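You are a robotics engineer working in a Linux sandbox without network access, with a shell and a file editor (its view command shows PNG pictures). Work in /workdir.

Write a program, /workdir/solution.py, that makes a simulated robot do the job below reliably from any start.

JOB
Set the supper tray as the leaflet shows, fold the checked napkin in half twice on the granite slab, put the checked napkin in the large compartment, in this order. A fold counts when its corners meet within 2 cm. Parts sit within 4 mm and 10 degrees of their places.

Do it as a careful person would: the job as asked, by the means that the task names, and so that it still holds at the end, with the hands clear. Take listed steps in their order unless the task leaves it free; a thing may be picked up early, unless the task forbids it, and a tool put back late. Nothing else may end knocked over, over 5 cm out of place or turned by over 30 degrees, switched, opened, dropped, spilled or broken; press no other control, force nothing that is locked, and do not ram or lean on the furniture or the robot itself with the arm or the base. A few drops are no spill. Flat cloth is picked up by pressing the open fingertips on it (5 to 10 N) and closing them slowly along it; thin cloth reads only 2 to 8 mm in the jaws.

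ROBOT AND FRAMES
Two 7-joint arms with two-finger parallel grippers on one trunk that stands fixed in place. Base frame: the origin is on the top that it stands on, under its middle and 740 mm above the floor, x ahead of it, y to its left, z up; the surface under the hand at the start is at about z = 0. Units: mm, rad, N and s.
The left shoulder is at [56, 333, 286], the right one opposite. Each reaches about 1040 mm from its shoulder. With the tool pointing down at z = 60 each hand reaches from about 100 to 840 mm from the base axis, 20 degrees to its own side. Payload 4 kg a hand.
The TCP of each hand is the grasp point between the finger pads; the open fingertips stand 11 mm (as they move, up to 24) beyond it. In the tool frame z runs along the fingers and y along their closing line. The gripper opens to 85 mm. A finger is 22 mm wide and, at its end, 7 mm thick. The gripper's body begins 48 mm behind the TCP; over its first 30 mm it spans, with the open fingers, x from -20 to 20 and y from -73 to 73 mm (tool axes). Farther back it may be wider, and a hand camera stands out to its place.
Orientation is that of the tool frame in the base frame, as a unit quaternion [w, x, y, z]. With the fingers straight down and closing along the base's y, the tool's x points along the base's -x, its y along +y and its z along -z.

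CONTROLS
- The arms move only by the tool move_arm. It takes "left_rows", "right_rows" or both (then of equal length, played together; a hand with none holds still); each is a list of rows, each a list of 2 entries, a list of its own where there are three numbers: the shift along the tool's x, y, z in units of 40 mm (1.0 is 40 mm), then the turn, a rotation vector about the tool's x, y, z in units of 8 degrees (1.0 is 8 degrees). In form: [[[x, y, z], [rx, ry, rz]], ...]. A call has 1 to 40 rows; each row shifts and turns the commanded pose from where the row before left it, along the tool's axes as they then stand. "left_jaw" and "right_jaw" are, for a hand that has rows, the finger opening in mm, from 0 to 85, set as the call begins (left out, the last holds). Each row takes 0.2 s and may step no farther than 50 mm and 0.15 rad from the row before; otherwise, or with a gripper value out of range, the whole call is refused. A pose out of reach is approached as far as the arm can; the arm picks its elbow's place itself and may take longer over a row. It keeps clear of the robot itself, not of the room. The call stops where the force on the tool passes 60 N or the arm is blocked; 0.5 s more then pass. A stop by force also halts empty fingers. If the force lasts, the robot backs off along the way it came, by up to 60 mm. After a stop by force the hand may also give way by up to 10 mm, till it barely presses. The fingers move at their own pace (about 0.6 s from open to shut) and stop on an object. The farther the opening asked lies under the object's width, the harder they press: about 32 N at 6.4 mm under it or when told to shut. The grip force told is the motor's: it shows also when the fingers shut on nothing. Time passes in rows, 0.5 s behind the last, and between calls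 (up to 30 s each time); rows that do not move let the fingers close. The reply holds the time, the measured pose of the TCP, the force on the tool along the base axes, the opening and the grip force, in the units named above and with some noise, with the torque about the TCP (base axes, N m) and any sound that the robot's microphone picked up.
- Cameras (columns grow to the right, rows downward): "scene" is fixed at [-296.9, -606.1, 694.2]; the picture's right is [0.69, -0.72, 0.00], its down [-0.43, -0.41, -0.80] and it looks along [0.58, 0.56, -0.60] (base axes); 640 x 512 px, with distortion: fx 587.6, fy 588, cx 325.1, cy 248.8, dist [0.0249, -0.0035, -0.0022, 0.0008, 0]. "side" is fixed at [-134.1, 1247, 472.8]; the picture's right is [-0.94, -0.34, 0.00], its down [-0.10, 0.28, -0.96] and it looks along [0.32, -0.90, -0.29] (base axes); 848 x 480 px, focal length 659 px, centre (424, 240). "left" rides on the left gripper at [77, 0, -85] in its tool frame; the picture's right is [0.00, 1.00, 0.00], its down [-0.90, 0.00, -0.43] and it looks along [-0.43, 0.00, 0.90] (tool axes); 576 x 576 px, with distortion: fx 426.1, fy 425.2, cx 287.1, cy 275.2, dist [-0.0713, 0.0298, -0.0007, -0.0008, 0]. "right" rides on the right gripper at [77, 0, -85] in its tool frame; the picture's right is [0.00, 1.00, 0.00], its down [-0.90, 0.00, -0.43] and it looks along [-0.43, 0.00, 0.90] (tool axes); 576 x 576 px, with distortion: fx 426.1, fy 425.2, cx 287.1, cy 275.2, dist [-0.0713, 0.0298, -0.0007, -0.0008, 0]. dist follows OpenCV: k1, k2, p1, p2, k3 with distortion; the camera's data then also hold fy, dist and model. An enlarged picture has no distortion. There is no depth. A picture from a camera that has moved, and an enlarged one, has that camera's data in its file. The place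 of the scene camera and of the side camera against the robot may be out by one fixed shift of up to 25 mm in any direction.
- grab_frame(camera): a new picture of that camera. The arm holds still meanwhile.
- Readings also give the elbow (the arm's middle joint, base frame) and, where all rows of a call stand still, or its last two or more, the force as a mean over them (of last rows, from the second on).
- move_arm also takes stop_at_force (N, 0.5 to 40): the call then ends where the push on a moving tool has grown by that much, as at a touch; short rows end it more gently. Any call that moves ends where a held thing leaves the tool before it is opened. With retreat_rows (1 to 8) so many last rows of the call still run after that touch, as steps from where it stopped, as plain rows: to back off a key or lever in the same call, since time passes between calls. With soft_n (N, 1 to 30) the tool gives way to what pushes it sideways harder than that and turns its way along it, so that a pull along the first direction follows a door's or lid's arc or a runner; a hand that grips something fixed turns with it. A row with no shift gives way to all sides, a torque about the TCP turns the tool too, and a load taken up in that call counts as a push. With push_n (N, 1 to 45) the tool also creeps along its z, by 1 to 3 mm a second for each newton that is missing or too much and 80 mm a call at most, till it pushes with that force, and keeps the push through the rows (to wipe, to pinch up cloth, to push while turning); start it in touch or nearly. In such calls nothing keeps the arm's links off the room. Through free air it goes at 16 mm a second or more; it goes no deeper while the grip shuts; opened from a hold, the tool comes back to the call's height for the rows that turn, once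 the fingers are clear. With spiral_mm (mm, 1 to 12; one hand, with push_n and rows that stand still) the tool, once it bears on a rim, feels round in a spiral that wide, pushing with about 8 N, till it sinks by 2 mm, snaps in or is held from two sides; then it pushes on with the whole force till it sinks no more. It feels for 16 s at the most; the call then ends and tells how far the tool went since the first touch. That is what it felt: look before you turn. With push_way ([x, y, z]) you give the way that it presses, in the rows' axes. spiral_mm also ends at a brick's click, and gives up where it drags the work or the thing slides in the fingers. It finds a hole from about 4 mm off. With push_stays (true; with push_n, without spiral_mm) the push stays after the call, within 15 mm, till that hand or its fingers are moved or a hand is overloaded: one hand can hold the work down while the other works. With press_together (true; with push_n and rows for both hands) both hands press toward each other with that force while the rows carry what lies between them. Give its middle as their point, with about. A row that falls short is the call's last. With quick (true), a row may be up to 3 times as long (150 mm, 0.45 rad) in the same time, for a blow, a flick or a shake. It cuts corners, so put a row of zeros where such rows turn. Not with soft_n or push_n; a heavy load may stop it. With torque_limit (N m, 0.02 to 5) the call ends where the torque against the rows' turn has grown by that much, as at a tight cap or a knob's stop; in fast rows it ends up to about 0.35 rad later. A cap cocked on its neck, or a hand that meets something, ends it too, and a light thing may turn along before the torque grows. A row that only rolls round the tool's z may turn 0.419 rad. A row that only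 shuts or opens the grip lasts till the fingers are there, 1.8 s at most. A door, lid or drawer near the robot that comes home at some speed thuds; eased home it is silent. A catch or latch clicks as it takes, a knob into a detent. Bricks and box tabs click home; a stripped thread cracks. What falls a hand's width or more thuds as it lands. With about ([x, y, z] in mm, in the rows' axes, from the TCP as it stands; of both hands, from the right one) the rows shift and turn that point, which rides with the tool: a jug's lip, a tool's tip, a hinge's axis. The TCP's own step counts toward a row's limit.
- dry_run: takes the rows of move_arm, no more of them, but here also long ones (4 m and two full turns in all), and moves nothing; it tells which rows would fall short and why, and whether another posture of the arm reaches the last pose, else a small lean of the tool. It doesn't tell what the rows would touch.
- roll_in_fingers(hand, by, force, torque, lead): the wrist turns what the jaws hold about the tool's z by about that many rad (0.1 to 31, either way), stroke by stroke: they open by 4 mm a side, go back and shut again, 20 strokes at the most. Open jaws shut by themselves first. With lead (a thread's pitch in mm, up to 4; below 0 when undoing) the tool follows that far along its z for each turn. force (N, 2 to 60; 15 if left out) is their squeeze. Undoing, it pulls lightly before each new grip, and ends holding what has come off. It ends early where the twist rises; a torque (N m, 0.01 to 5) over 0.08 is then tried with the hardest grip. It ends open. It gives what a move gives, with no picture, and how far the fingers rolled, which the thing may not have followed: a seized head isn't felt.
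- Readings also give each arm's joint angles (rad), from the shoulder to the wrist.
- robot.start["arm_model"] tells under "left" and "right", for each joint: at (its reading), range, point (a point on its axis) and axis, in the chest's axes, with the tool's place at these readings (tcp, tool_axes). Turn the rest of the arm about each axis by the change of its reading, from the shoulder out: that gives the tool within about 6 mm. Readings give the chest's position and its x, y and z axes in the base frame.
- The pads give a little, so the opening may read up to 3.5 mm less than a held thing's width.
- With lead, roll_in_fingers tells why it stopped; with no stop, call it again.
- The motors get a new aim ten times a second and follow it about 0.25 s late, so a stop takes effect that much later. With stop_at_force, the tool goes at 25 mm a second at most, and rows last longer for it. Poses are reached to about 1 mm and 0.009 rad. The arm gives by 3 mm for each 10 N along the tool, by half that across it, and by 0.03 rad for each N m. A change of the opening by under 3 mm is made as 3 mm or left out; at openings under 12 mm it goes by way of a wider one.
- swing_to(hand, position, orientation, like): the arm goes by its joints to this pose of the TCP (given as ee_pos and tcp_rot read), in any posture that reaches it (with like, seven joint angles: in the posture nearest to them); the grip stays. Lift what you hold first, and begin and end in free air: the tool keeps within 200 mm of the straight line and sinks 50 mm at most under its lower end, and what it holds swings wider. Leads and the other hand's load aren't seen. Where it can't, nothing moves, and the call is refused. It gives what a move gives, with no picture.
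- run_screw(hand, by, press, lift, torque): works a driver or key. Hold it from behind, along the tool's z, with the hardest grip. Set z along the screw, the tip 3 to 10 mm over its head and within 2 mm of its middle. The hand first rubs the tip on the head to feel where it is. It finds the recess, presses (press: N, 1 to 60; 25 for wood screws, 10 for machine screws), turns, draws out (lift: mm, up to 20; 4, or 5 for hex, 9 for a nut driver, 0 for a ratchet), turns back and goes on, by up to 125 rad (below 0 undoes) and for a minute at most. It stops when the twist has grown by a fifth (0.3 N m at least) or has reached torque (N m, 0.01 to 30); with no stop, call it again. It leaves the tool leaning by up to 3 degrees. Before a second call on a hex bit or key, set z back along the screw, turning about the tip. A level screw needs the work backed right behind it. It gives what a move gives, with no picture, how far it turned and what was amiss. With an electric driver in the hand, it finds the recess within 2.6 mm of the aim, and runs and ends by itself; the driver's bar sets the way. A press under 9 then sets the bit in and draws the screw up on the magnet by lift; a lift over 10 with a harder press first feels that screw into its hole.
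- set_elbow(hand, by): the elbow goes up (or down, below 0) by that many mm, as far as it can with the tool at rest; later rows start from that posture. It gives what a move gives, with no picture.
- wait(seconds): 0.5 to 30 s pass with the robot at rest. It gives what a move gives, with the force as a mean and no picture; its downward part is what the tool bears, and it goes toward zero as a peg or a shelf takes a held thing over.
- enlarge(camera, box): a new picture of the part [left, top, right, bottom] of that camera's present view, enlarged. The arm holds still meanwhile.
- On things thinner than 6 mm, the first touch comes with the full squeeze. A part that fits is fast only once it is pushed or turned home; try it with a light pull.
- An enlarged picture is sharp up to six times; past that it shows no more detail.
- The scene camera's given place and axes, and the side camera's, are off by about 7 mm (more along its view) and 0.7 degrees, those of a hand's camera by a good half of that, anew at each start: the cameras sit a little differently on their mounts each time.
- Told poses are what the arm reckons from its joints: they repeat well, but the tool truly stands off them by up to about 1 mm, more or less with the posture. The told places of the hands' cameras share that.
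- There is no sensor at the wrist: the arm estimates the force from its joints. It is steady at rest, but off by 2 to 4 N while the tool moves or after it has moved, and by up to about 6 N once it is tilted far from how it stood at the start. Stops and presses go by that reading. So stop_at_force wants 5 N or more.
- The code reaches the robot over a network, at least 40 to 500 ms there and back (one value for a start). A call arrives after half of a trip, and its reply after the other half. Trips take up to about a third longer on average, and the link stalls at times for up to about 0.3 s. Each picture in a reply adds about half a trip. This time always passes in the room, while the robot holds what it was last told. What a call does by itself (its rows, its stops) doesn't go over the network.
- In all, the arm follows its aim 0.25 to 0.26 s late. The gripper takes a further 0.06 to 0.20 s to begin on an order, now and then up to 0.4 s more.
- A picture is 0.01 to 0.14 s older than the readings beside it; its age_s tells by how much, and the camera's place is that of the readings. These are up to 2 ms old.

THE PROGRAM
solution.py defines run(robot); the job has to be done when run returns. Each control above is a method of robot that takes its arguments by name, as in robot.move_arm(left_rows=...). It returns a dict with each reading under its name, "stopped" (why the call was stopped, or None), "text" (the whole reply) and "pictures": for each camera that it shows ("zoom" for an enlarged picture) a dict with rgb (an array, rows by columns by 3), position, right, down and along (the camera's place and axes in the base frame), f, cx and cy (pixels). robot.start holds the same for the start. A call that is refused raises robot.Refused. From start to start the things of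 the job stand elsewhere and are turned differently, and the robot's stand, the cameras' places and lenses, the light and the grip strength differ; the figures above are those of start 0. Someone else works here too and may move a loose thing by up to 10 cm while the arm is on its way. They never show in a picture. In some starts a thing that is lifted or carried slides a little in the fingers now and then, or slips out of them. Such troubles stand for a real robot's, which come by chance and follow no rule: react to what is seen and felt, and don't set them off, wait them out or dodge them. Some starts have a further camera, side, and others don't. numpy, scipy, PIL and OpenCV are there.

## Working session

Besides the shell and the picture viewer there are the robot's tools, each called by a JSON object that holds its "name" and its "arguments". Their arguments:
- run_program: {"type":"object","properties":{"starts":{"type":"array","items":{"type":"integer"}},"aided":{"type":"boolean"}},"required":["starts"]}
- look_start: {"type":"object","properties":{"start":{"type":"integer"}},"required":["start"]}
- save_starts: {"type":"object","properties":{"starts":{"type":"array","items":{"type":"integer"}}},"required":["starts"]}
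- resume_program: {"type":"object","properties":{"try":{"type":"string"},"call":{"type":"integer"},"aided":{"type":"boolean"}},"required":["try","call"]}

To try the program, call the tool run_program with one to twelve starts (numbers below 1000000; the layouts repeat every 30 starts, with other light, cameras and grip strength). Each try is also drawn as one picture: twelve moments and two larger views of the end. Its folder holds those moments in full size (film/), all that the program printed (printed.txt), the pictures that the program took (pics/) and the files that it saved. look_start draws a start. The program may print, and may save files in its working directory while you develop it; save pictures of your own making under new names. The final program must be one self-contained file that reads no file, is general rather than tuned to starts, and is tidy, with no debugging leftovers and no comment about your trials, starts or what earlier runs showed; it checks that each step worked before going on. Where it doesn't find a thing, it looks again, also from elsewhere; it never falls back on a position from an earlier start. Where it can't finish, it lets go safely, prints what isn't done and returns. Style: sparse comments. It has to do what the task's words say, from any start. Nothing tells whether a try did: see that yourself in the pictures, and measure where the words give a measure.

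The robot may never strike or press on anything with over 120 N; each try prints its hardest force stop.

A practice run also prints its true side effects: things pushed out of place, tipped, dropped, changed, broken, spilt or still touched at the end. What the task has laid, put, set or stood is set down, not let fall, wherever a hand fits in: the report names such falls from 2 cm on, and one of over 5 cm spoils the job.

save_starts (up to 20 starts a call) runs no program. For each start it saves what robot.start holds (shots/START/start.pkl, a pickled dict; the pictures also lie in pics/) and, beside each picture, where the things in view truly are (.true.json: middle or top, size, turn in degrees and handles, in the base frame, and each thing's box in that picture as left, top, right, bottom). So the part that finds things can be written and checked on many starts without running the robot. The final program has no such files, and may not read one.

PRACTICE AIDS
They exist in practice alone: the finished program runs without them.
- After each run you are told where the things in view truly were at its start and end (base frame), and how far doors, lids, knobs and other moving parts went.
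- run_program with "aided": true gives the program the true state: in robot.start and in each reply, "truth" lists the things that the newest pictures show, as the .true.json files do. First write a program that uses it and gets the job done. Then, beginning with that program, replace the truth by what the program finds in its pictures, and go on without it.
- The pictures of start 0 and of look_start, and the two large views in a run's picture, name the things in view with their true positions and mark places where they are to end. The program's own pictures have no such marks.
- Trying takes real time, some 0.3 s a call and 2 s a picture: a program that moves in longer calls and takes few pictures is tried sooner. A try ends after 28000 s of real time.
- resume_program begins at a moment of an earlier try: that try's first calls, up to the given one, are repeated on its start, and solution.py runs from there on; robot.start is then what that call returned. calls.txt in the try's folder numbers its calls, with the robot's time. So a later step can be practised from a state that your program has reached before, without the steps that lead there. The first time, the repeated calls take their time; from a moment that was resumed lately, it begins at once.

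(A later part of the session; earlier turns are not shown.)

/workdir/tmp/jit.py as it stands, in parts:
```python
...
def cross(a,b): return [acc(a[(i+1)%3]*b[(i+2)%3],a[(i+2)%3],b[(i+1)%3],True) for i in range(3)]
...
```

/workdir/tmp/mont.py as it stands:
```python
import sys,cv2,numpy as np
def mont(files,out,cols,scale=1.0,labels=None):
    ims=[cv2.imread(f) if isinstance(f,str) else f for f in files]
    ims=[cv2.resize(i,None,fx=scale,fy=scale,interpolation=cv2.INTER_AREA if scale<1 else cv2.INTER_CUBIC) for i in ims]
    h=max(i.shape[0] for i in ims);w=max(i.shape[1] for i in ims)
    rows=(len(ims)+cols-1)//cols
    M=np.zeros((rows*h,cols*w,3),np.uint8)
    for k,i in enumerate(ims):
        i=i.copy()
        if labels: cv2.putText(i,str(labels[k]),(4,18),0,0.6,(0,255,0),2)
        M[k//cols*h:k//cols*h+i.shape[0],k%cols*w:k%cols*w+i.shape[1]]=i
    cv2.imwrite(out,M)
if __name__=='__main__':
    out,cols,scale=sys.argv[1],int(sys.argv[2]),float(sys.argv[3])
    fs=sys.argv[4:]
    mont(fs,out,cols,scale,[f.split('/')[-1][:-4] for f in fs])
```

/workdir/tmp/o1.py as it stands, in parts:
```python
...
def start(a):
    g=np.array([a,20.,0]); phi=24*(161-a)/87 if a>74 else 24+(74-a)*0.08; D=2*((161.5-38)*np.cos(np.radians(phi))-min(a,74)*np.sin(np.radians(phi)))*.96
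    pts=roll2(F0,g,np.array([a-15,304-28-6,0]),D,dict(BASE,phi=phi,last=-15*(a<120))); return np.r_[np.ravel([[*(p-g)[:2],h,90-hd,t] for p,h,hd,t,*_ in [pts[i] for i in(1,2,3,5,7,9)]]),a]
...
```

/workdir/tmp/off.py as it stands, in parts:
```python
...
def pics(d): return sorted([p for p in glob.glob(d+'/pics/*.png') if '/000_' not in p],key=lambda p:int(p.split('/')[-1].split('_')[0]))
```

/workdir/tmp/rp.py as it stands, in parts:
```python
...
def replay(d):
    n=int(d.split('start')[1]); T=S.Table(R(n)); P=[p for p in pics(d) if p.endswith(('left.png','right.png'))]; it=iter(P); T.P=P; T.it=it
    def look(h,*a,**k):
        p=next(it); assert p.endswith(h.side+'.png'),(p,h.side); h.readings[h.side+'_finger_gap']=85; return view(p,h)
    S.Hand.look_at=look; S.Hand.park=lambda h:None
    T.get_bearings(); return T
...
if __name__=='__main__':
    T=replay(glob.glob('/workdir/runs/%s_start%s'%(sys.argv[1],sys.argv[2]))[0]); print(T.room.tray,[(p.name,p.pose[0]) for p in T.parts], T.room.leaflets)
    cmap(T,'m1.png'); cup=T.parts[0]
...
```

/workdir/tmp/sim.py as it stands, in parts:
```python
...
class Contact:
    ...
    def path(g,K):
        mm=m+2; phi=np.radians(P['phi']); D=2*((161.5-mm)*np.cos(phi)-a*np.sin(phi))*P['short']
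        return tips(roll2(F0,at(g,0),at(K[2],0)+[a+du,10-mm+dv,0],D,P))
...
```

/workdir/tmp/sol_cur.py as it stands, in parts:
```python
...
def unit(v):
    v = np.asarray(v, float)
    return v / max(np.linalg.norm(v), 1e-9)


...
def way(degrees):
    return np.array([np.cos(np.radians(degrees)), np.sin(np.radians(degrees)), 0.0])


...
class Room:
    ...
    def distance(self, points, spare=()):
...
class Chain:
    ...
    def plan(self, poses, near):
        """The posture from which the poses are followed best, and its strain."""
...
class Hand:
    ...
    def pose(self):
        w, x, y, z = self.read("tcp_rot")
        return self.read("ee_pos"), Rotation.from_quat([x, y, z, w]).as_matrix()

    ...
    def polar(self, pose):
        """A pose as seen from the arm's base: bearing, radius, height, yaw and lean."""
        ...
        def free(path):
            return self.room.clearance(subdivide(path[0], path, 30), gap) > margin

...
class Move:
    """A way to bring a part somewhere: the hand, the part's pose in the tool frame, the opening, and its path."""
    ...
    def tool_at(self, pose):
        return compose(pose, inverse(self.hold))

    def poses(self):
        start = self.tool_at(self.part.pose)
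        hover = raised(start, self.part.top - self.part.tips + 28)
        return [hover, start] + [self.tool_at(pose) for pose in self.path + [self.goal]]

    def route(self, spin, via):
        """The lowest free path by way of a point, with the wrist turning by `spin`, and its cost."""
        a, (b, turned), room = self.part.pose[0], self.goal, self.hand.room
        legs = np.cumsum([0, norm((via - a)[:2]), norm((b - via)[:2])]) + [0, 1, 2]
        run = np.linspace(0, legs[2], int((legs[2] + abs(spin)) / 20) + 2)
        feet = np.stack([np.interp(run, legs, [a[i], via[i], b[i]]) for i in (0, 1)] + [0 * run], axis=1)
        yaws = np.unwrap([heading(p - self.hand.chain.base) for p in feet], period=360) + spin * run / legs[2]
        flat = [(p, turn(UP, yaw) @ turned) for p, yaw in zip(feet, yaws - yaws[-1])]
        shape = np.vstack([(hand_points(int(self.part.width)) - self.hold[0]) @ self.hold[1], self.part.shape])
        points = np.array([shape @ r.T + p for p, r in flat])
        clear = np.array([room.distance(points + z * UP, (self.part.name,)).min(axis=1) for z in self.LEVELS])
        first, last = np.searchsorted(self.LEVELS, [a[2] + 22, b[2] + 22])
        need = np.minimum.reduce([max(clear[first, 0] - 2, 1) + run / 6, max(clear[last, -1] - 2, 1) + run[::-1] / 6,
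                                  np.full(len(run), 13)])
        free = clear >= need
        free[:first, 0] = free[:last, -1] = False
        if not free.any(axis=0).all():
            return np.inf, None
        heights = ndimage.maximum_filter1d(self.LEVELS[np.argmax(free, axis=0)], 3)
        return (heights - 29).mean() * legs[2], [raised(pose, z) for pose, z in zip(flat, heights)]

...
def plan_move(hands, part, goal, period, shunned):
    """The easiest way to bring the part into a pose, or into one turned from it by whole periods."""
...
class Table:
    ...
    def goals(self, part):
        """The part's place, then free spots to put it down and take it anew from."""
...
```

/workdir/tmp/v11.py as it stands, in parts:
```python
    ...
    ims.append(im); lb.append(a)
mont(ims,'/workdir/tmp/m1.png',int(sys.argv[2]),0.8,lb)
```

```bash
cd /workdir/tmp && cat > rp2.py <<'EOF'
from rp import *
T=replay(glob.glob('/workdir/runs/068_start100606')[0]); cup=T.parts[0]; hands=T.hands; part=cup
goal,period=next(T.goals(cup))
def fp(self, spin):
    a, b = self.part.pose[0], self.goal[0]
    vias = [(a + b) / 2 + k * S.unit(np.cross(S.UP, b - a)) for k in (0, 70, -70, 150, -150)]
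    vias += [b + 130 * S.way(k) for k in (120, 160, 200)] + [a + 90 * S.way(k) for k in (0, 180, 270)]
    routes = sorted((self.route(spin, via) for via in vias), key=lambda route: route[0]); out=[]
    for c, self.path in routes[:4]:
        if self.path: out.append('%.0f z%.0f s%.2f'%(c,max(p[2] for p,r in self.path),self.hand.chain.plan(self.poses(), self.hand.joints)[1]))
    print(self.hand.side,self.hand.polar(self.tool_at(self.part.pose)),'spin %.0f'%spin,out)
    return False
S.Move.find_path=fp
S.plan_move(hands,cup,goal,period,[])
EOF
python rp2.py
```

```text
right [ 86.5 154.7  68.1 153.5  13.4  26.8] spin -12 []
right [  57.8  148.4   68.1 -162.8   -8.9   28.7] spin -12 []
right [ 86.5 154.7  68.1 153.5  13.4  26.8] spin 18 []
right [ 86.5 154.7  68.1 -26.5  13.4  26.8] spin 18 []
right [  59.9  157.    68.1 -149.9  -15.    26. ] spin 18 []
right [ 59.9 157.   68.1  30.1 -15.   26. ] spin 18 []
right [ 84.  162.3  68.1 141.   18.9  23.3] spin -12 []
right [ 88.5 145.8  68.1 166.5   7.   29.2] spin -12 []
right [ 84.  162.3  68.1 141.   18.9  23.3] spin 18 []
right [ 84.  162.3  68.1 -39.   18.9  23.3] spin 18 []
right [ 88.5 145.8  68.1 166.5   7.   29.2] spin 18 []
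right [  59.9  157.    68.1 -149.9  -15.    26. ] spin -12 []
right [  57.8  148.4   68.1 -162.8   -8.9   28.7] spin 18 []
right [ 57.8 148.4  68.1  17.2  -8.9  28.7] spin 18 []
right [ 81.1 168.3  68.1 128.9  23.3  18.9] spin -12 []
right [ 86.5 154.7  68.1 153.5  13.4  26.8] spin -42 []
right [ 81.1 168.3  68.1 128.9  23.3  18.9] spin 18 []
right [ 86.5 154.7  68.1 153.5  13.4  26.8] spin 48 []
right [ 86.5 154.7  68.1 -26.5  13.4  26.8] spin 48 []
right [  59.9  157.    68.1 -149.9  -15.    26. ] spin 48 []
right [ 59.9 157.   68.1  30.1 -15.   26. ] spin 48 []
right [ 88.5 145.8  68.1 166.5   7.   29.2] spin -42 []
right [ 84.  162.3  68.1 141.   18.9  23.3] spin -42 []
right [  57.8  148.4   68.1 -162.8   -8.9   28.7] spin 48 []
right [ 57.8 148.4  68.1  17.2  -8.9  28.7] spin 48 []
```

```bash
cd /workdir/tmp && cat > rp2.py <<'EOF'
from rp import *
import inspect,textwrap
T=replay(glob.glob('/workdir/runs/068_start100606')[0]); cup=T.parts[0]; hands=T.hands; part=cup
goal,period=next(T.goals(cup))
src=textwrap.dedent(inspect.getsource(S.Move.route)).replace("    if not free.any","    S_dbg(self,clear,need,points,feet)\n    if not free.any")
N=[0]
def dbg(m,clear,need,points,feet):
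    N[0]+=1
    if N[0] in (1,9,34):
        print(feet[:,:2].T.round()); print(clear.round()); print(need.round())
        k=int(np.argmin((clear-need).max(0))); P=points[k]+92*S.UP; d=T.room.distance(P,('cup',)); print(k,P[np.argmin(d)],d.min())
S.S_dbg=dbg; exec(src,S.__dict__); S.Move.route=S.route
S.plan_move(hands,cup,goal,period,[])
EOF
python rp2.py
```

```text
[[ 100.  117.  134.  152.  169.  186.  204.  221.  238.  256.  273.  290.  307.  325.  342.  359.  377.  394.  411.  429.  446.  463.]
 [-201. -208. -215. -222. -229. -236. -243. -250. -258. -265. -272. -279. -286. -293. -300. -307. -314. -321. -328. -335. -343. -350.]]
[[-41. -36. -15.  -0.   7.  16.  20.  16.  16.  16.  16.  16.  15.  16.  16.  16.  16.  16.  16.  16.  16.  16.]
 [-41. -36. -15.  -0.   7.  16.  26.  32.  32.  32.  24.  17.  16.  20.  30.  32.  32.  32.  32.  32.  32.  32.]
 [-41. -36. -15.  -0.   7.  16.  26.  38.  48.  42.  42.  42.  42.  42.  42.  42.  57.  58.  58.  58.  58.  58.]
 [-41. -36. -15.  -0.   7.  16.  26.  38.  51.  58.  58.  58.  58.  58.  58.  58.  58.  61.  61.  63.  69.  68.]
 [-41. -36. -15.  -0.   7.  16.  26.  38.  51.  65.  80.  86.  86.  86.  86.  86.  86.  86.  88.  88.  88.  68.]
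 [-41. -36. -15.  -0.   7.  16.  26.  38.  51.  65.  80.  95. 111. 127. 136. 136. 136. 136. 131. 110.  89.  68.]]
[ 1.  4.  7. 10. 13. 13. 13. 13. 13. 13. 13. 13. 13. 13. 13. 13. 13. 13. 13. 13. 13. 13.]
0 [-44.9 -28.4 440.2] -41.14603623633132
[[ 100.  119.  138.  157.  176.  194.  211.  228.  245.  261.  278.  295.  312.  329.  345.  362.  379.  396.  413.  430.  446.  463.]
 [-201. -201. -201. -201. -201. -203. -212. -222. -231. -240. -249. -258. -267. -276. -286. -295. -304. -313. -322. -331. -340. -350.]]
[[-41. -42. -21.  19.  23.  23.  23.  23.  16.  16.   7.   0.   0.   4.  16.  16.  16.  16.  16.  16.  16.  16.]
 [-41. -42. -21.  19.  32.  37.  37.  32.  32.  21.  16.  16.  16.  16.  17.  32.  32.  32.  32.  32.  32.  32.]
 [-41. -42. -21.  19.  32.  43.  50.  55.  42.  42.  42.  42.  42.  42.  42.  42.  50.  53.  54.  58.  58.  58.]
 [-41. -42. -21.  19.  32.  43.  50.  58.  58.  58.  58.  58.  58.  58.  58.  58.  58.  60.  60.  60.  67.  68.]
 [-41. -42. -21.  19.  32.  43.  50.  58.  68.  80.  86.  86.  86.  86.  86.  86.  86.  86.  86.  88.  88.  68.]
 [-41. -42. -21.  19.  32.  43.  50.  58.  68.  80.  92. 105. 119. 134. 136. 136. 136. 136. 132. 110.  89.  68.]]
[ 1.  4.  7. 11. 13. 13. 13. 13. 13. 13. 13. 13. 13. 13. 13. 13. 13. 13. 13. 13. 13. 13.]
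1 [-43.4 -27.4 440.2] -41.78399973942937
[[ 100.  117.  134.  152.  169.  186.  204.  221.  238.  256.  273.  290.  307.  325.  342.  359.  377.  394.  411.  429.  446.  463.]
 [-201. -208. -215. -222. -229. -236. -243. -250. -258. -265. -272. -279. -286. -293. -300. -307. -314. -321. -328. -335. -343. -350.]]
[[-41. -33. -21.  13.  23.  23.  20.  16.  16.  16.  16.  16.  15.  16.  16.  16.  16.  16.  16.  16.  16.  16.]
 [-41. -33. -21.  13.  33.  32.  32.  32.  32.  32.  23.  17.  16.  20.  30.  32.  32.  32.  32.  32.  32.  32.]
 [-41. -33. -21.  13.  43.  49.  57.  58.  48.  42.  42.  42.  42.  42.  42.  42.  57.  58.  58.  58.  58.  58.]
 [-41. -33. -21.  13.  43.  49.  57.  63.  58.  58.  58.  58.  58.  58.  58.  58.  58.  61.  61.  63.  69.  74.]
 [-41. -33. -21.  13.  43.  49.  57.  66.  77.  86.  86.  86.  86.  86.  86.  86.  86.  86.  88.  88.  88.  88.]
 [-41. -33. -21.  13.  43.  49.  57.  66.  77.  89. 101. 115. 129. 136. 136. 136. 136. 136. 136. 136. 135. 119.]]
[ 1.  4.  7. 10. 13. 13. 13. 13. 13. 13. 13. 13. 13. 13. 13. 13. 13. 13. 13. 13. 13. 13.]
0 [-44.9 -28.4 440.2] -41.1460362363313
```

```bash
cd /workdir/tmp && cat > pm.py <<'EOF'
"""montage of a run's pictures: pm.py NNN START first last cols"""
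from off import *
from mont import mont
d=glob.glob('/workdir/runs/%s_start%s'%(sys.argv[1],sys.argv[2]))[0]; P=pics(d); a,b,c=map(int,sys.argv[3:6]); Q=P[a:b or None]
print(len(P)); mont([cv2.convertScaleAbs(cv2.imread(p),alpha=1.15) for p in Q],'/workdir/tmp/m1.png',c,2.7/c,['%d %s'%(P.index(p),os.path.basename(p)[:-4]) for p in Q])
EOF
python pm.py 068 100411 -36 0 6; sed -n '95,200p' ../runs/068_start100411/calls.txt | awk '{printf "%s:%s:%s ", $1,$2,substr($4,1,4)}'
```

```text
60
95:237.9:move 96:239.3:move 97:241.6:move 98:241.7:grab 99:245.8:move 100:245.9:grab 101:255.7:move 102:255.8:grab 103:256.7:move 104:260.1:move 105:260.2:grab 106:262.0:move 107:268.8:move 108:268.9:grab 109:271.2:move 110:273.9:move 111:275.1:move 112:276.5:move 113:279.1:move 114:282.0:swin 115:283.8:move 116:283.9:grab 117:289.2:move 118:289.3:grab 119:299.1:move 120:299.2:grab 121:300.1:move 122:302.3:move 123:302.4:grab 124:303.7:move 125:311.1:move 126:311.2:grab 127:312.7:move 128:315.2:move 129:316.4:move 130:317.4:move 131:319.7:move 132:319.8:grab 133:321.9:move 134:322.0:grab 135:330.1:move 136:330.2:grab 137:331.1:move 138:333.6:move 139:334.6:move 140:337.0:move 141:341.7:swin 142:343.5:move 143:343.6:grab 144:352.0:move 145:352.1:grab 146:353.0:move 147:355.4:move 148:356.4:move 149:358.3:move 150:358.4:grab 151:366.3:move 152:366.4:grab 153:367.3:move 154:369.8:move 155:370.7:move 156:372.6:move 157:372.7:grab 158:380.8:move 159:380.9:grab 160:381.9:move 161:384.3:move 162:385.3:move 163:387.2:move 164:387.3:grab 165:395.4:move 166:395.4:grab 167:396.3:move 168:398.9:move 169:399.9:move 170:401.8:move 171:401.9:grab 172:409.8:move 173:409.8:grab 174:410.7:move 175:413.2:move 176:414.2:move 177:416.1:move 178:416.2:grab 179:424.1:move 180:424.2:grab 181:425.1:move 182:427.6:move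 183:428.6:move 184:430.9:move 185:435.2:swin 186:437.0:move 187:437.1:grab 188:445.0:move 189:445.1:grab 190:446.0:move 191:448.4:move 192:449.4:move 193:451.3:move 194:451.4:grab 195:454.1:move 196:454.1:grab 197:455.0:move 198:457.5:move 199:458.4:move 200:462.7:move 
```

View /workdir/tmp/m1.png

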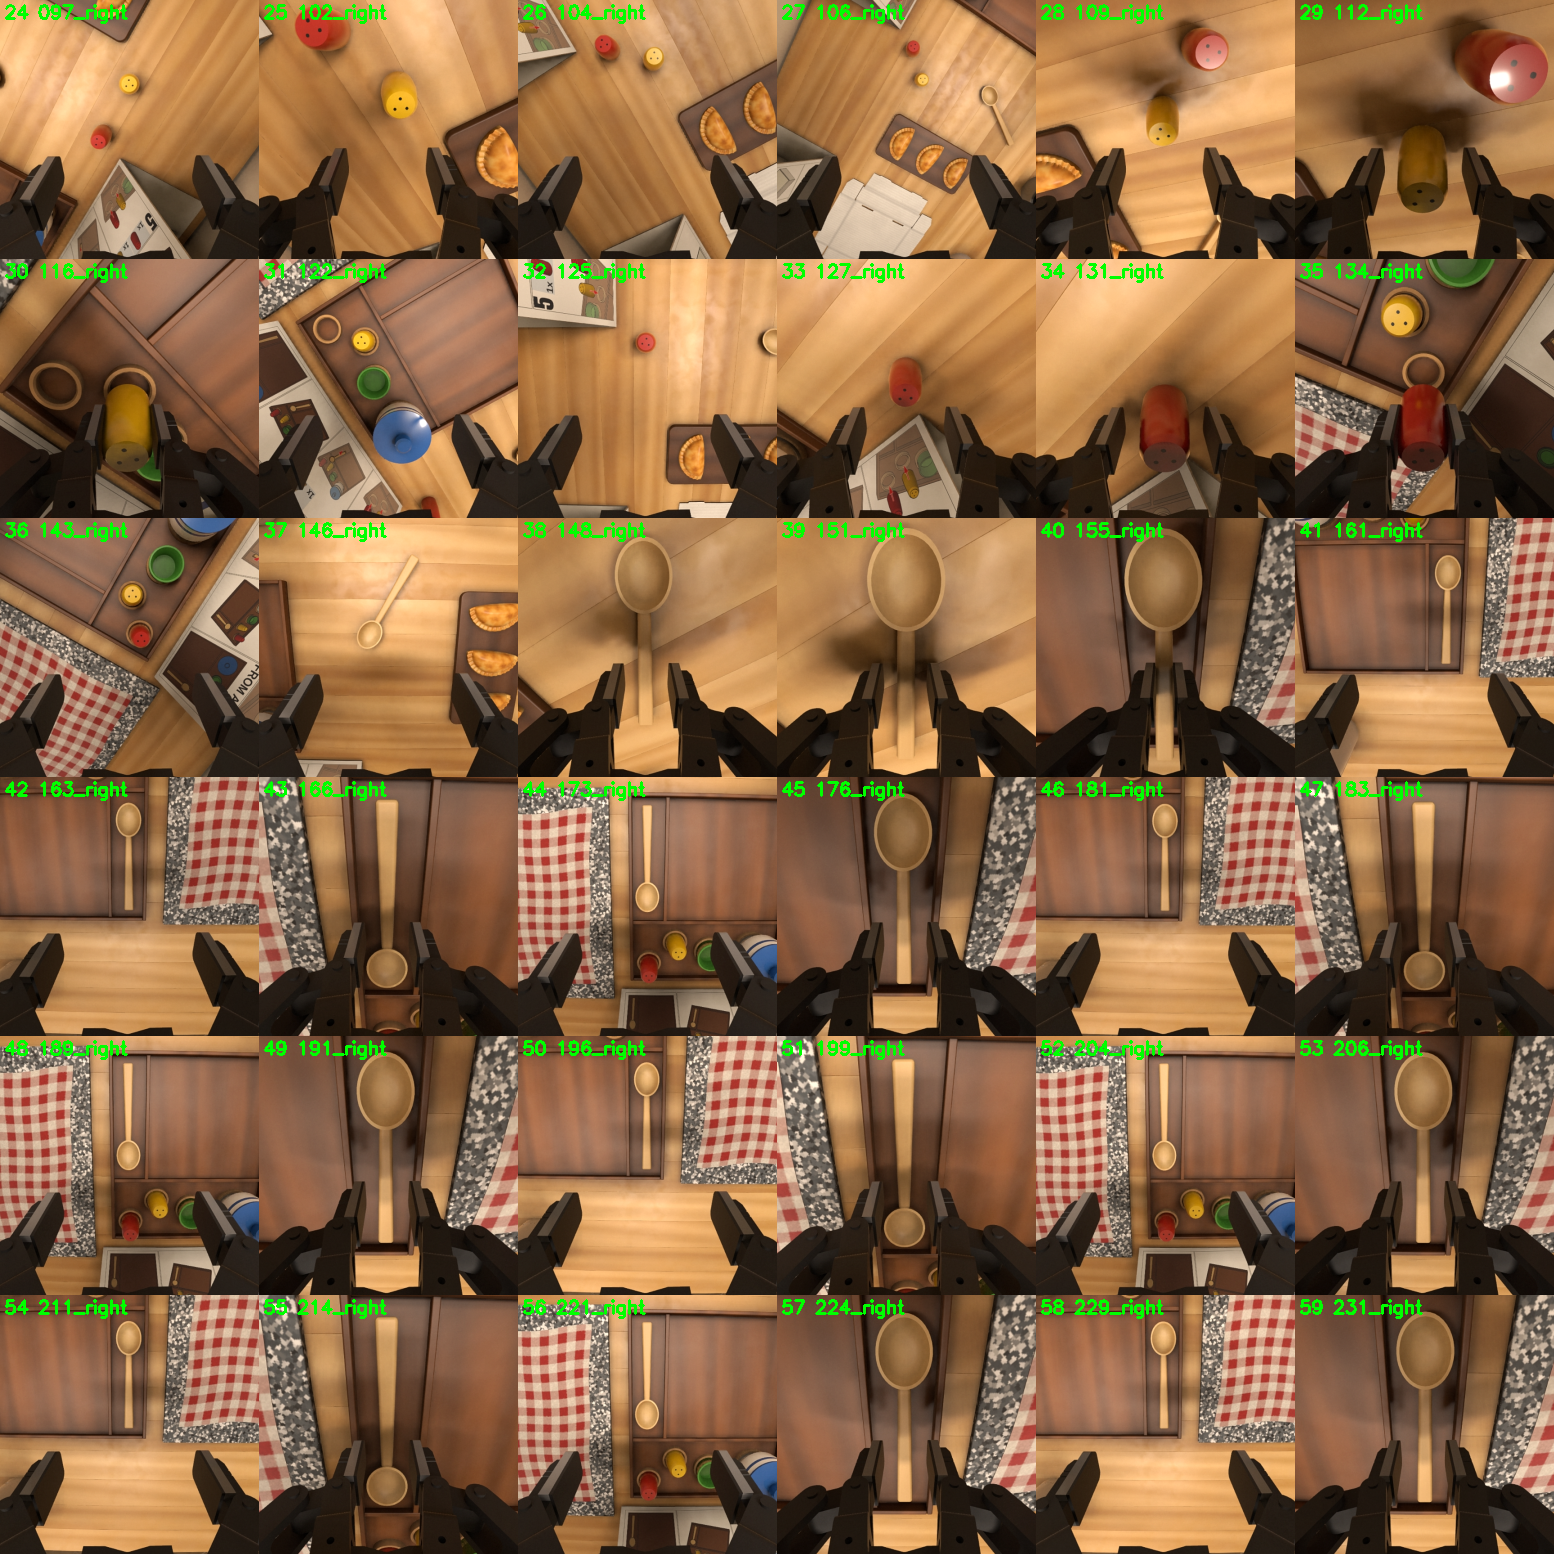

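```bash
cd /workdir/tmp && cat > pn.py <<'EOF'
"""last pictures of several runs: pn.py NNN count start..."""
from off import *
from mont import mont
k=int(sys.argv[2]); ims=[];lb=[]
for s in sys.argv[3:]:
    P=pics(glob.glob('/workdir/runs/%s_start%s'%(sys.argv[1],s))[0])[-k:]
    ims+=[cv2.convertScaleAbs(cv2.imread(p),alpha=1.15) for p in P]; lb+=['%s %s'%(s[-3:],os.path.basename(p)[:-4]) for p in P]
c=min(k,5) if k>1 else 4
mont(ims,'/workdir/tmp/m1.png',c,2.7/c,lb)
EOF
python pn.py 068 10 100473 100738 100642
```

```text
(no output)
```

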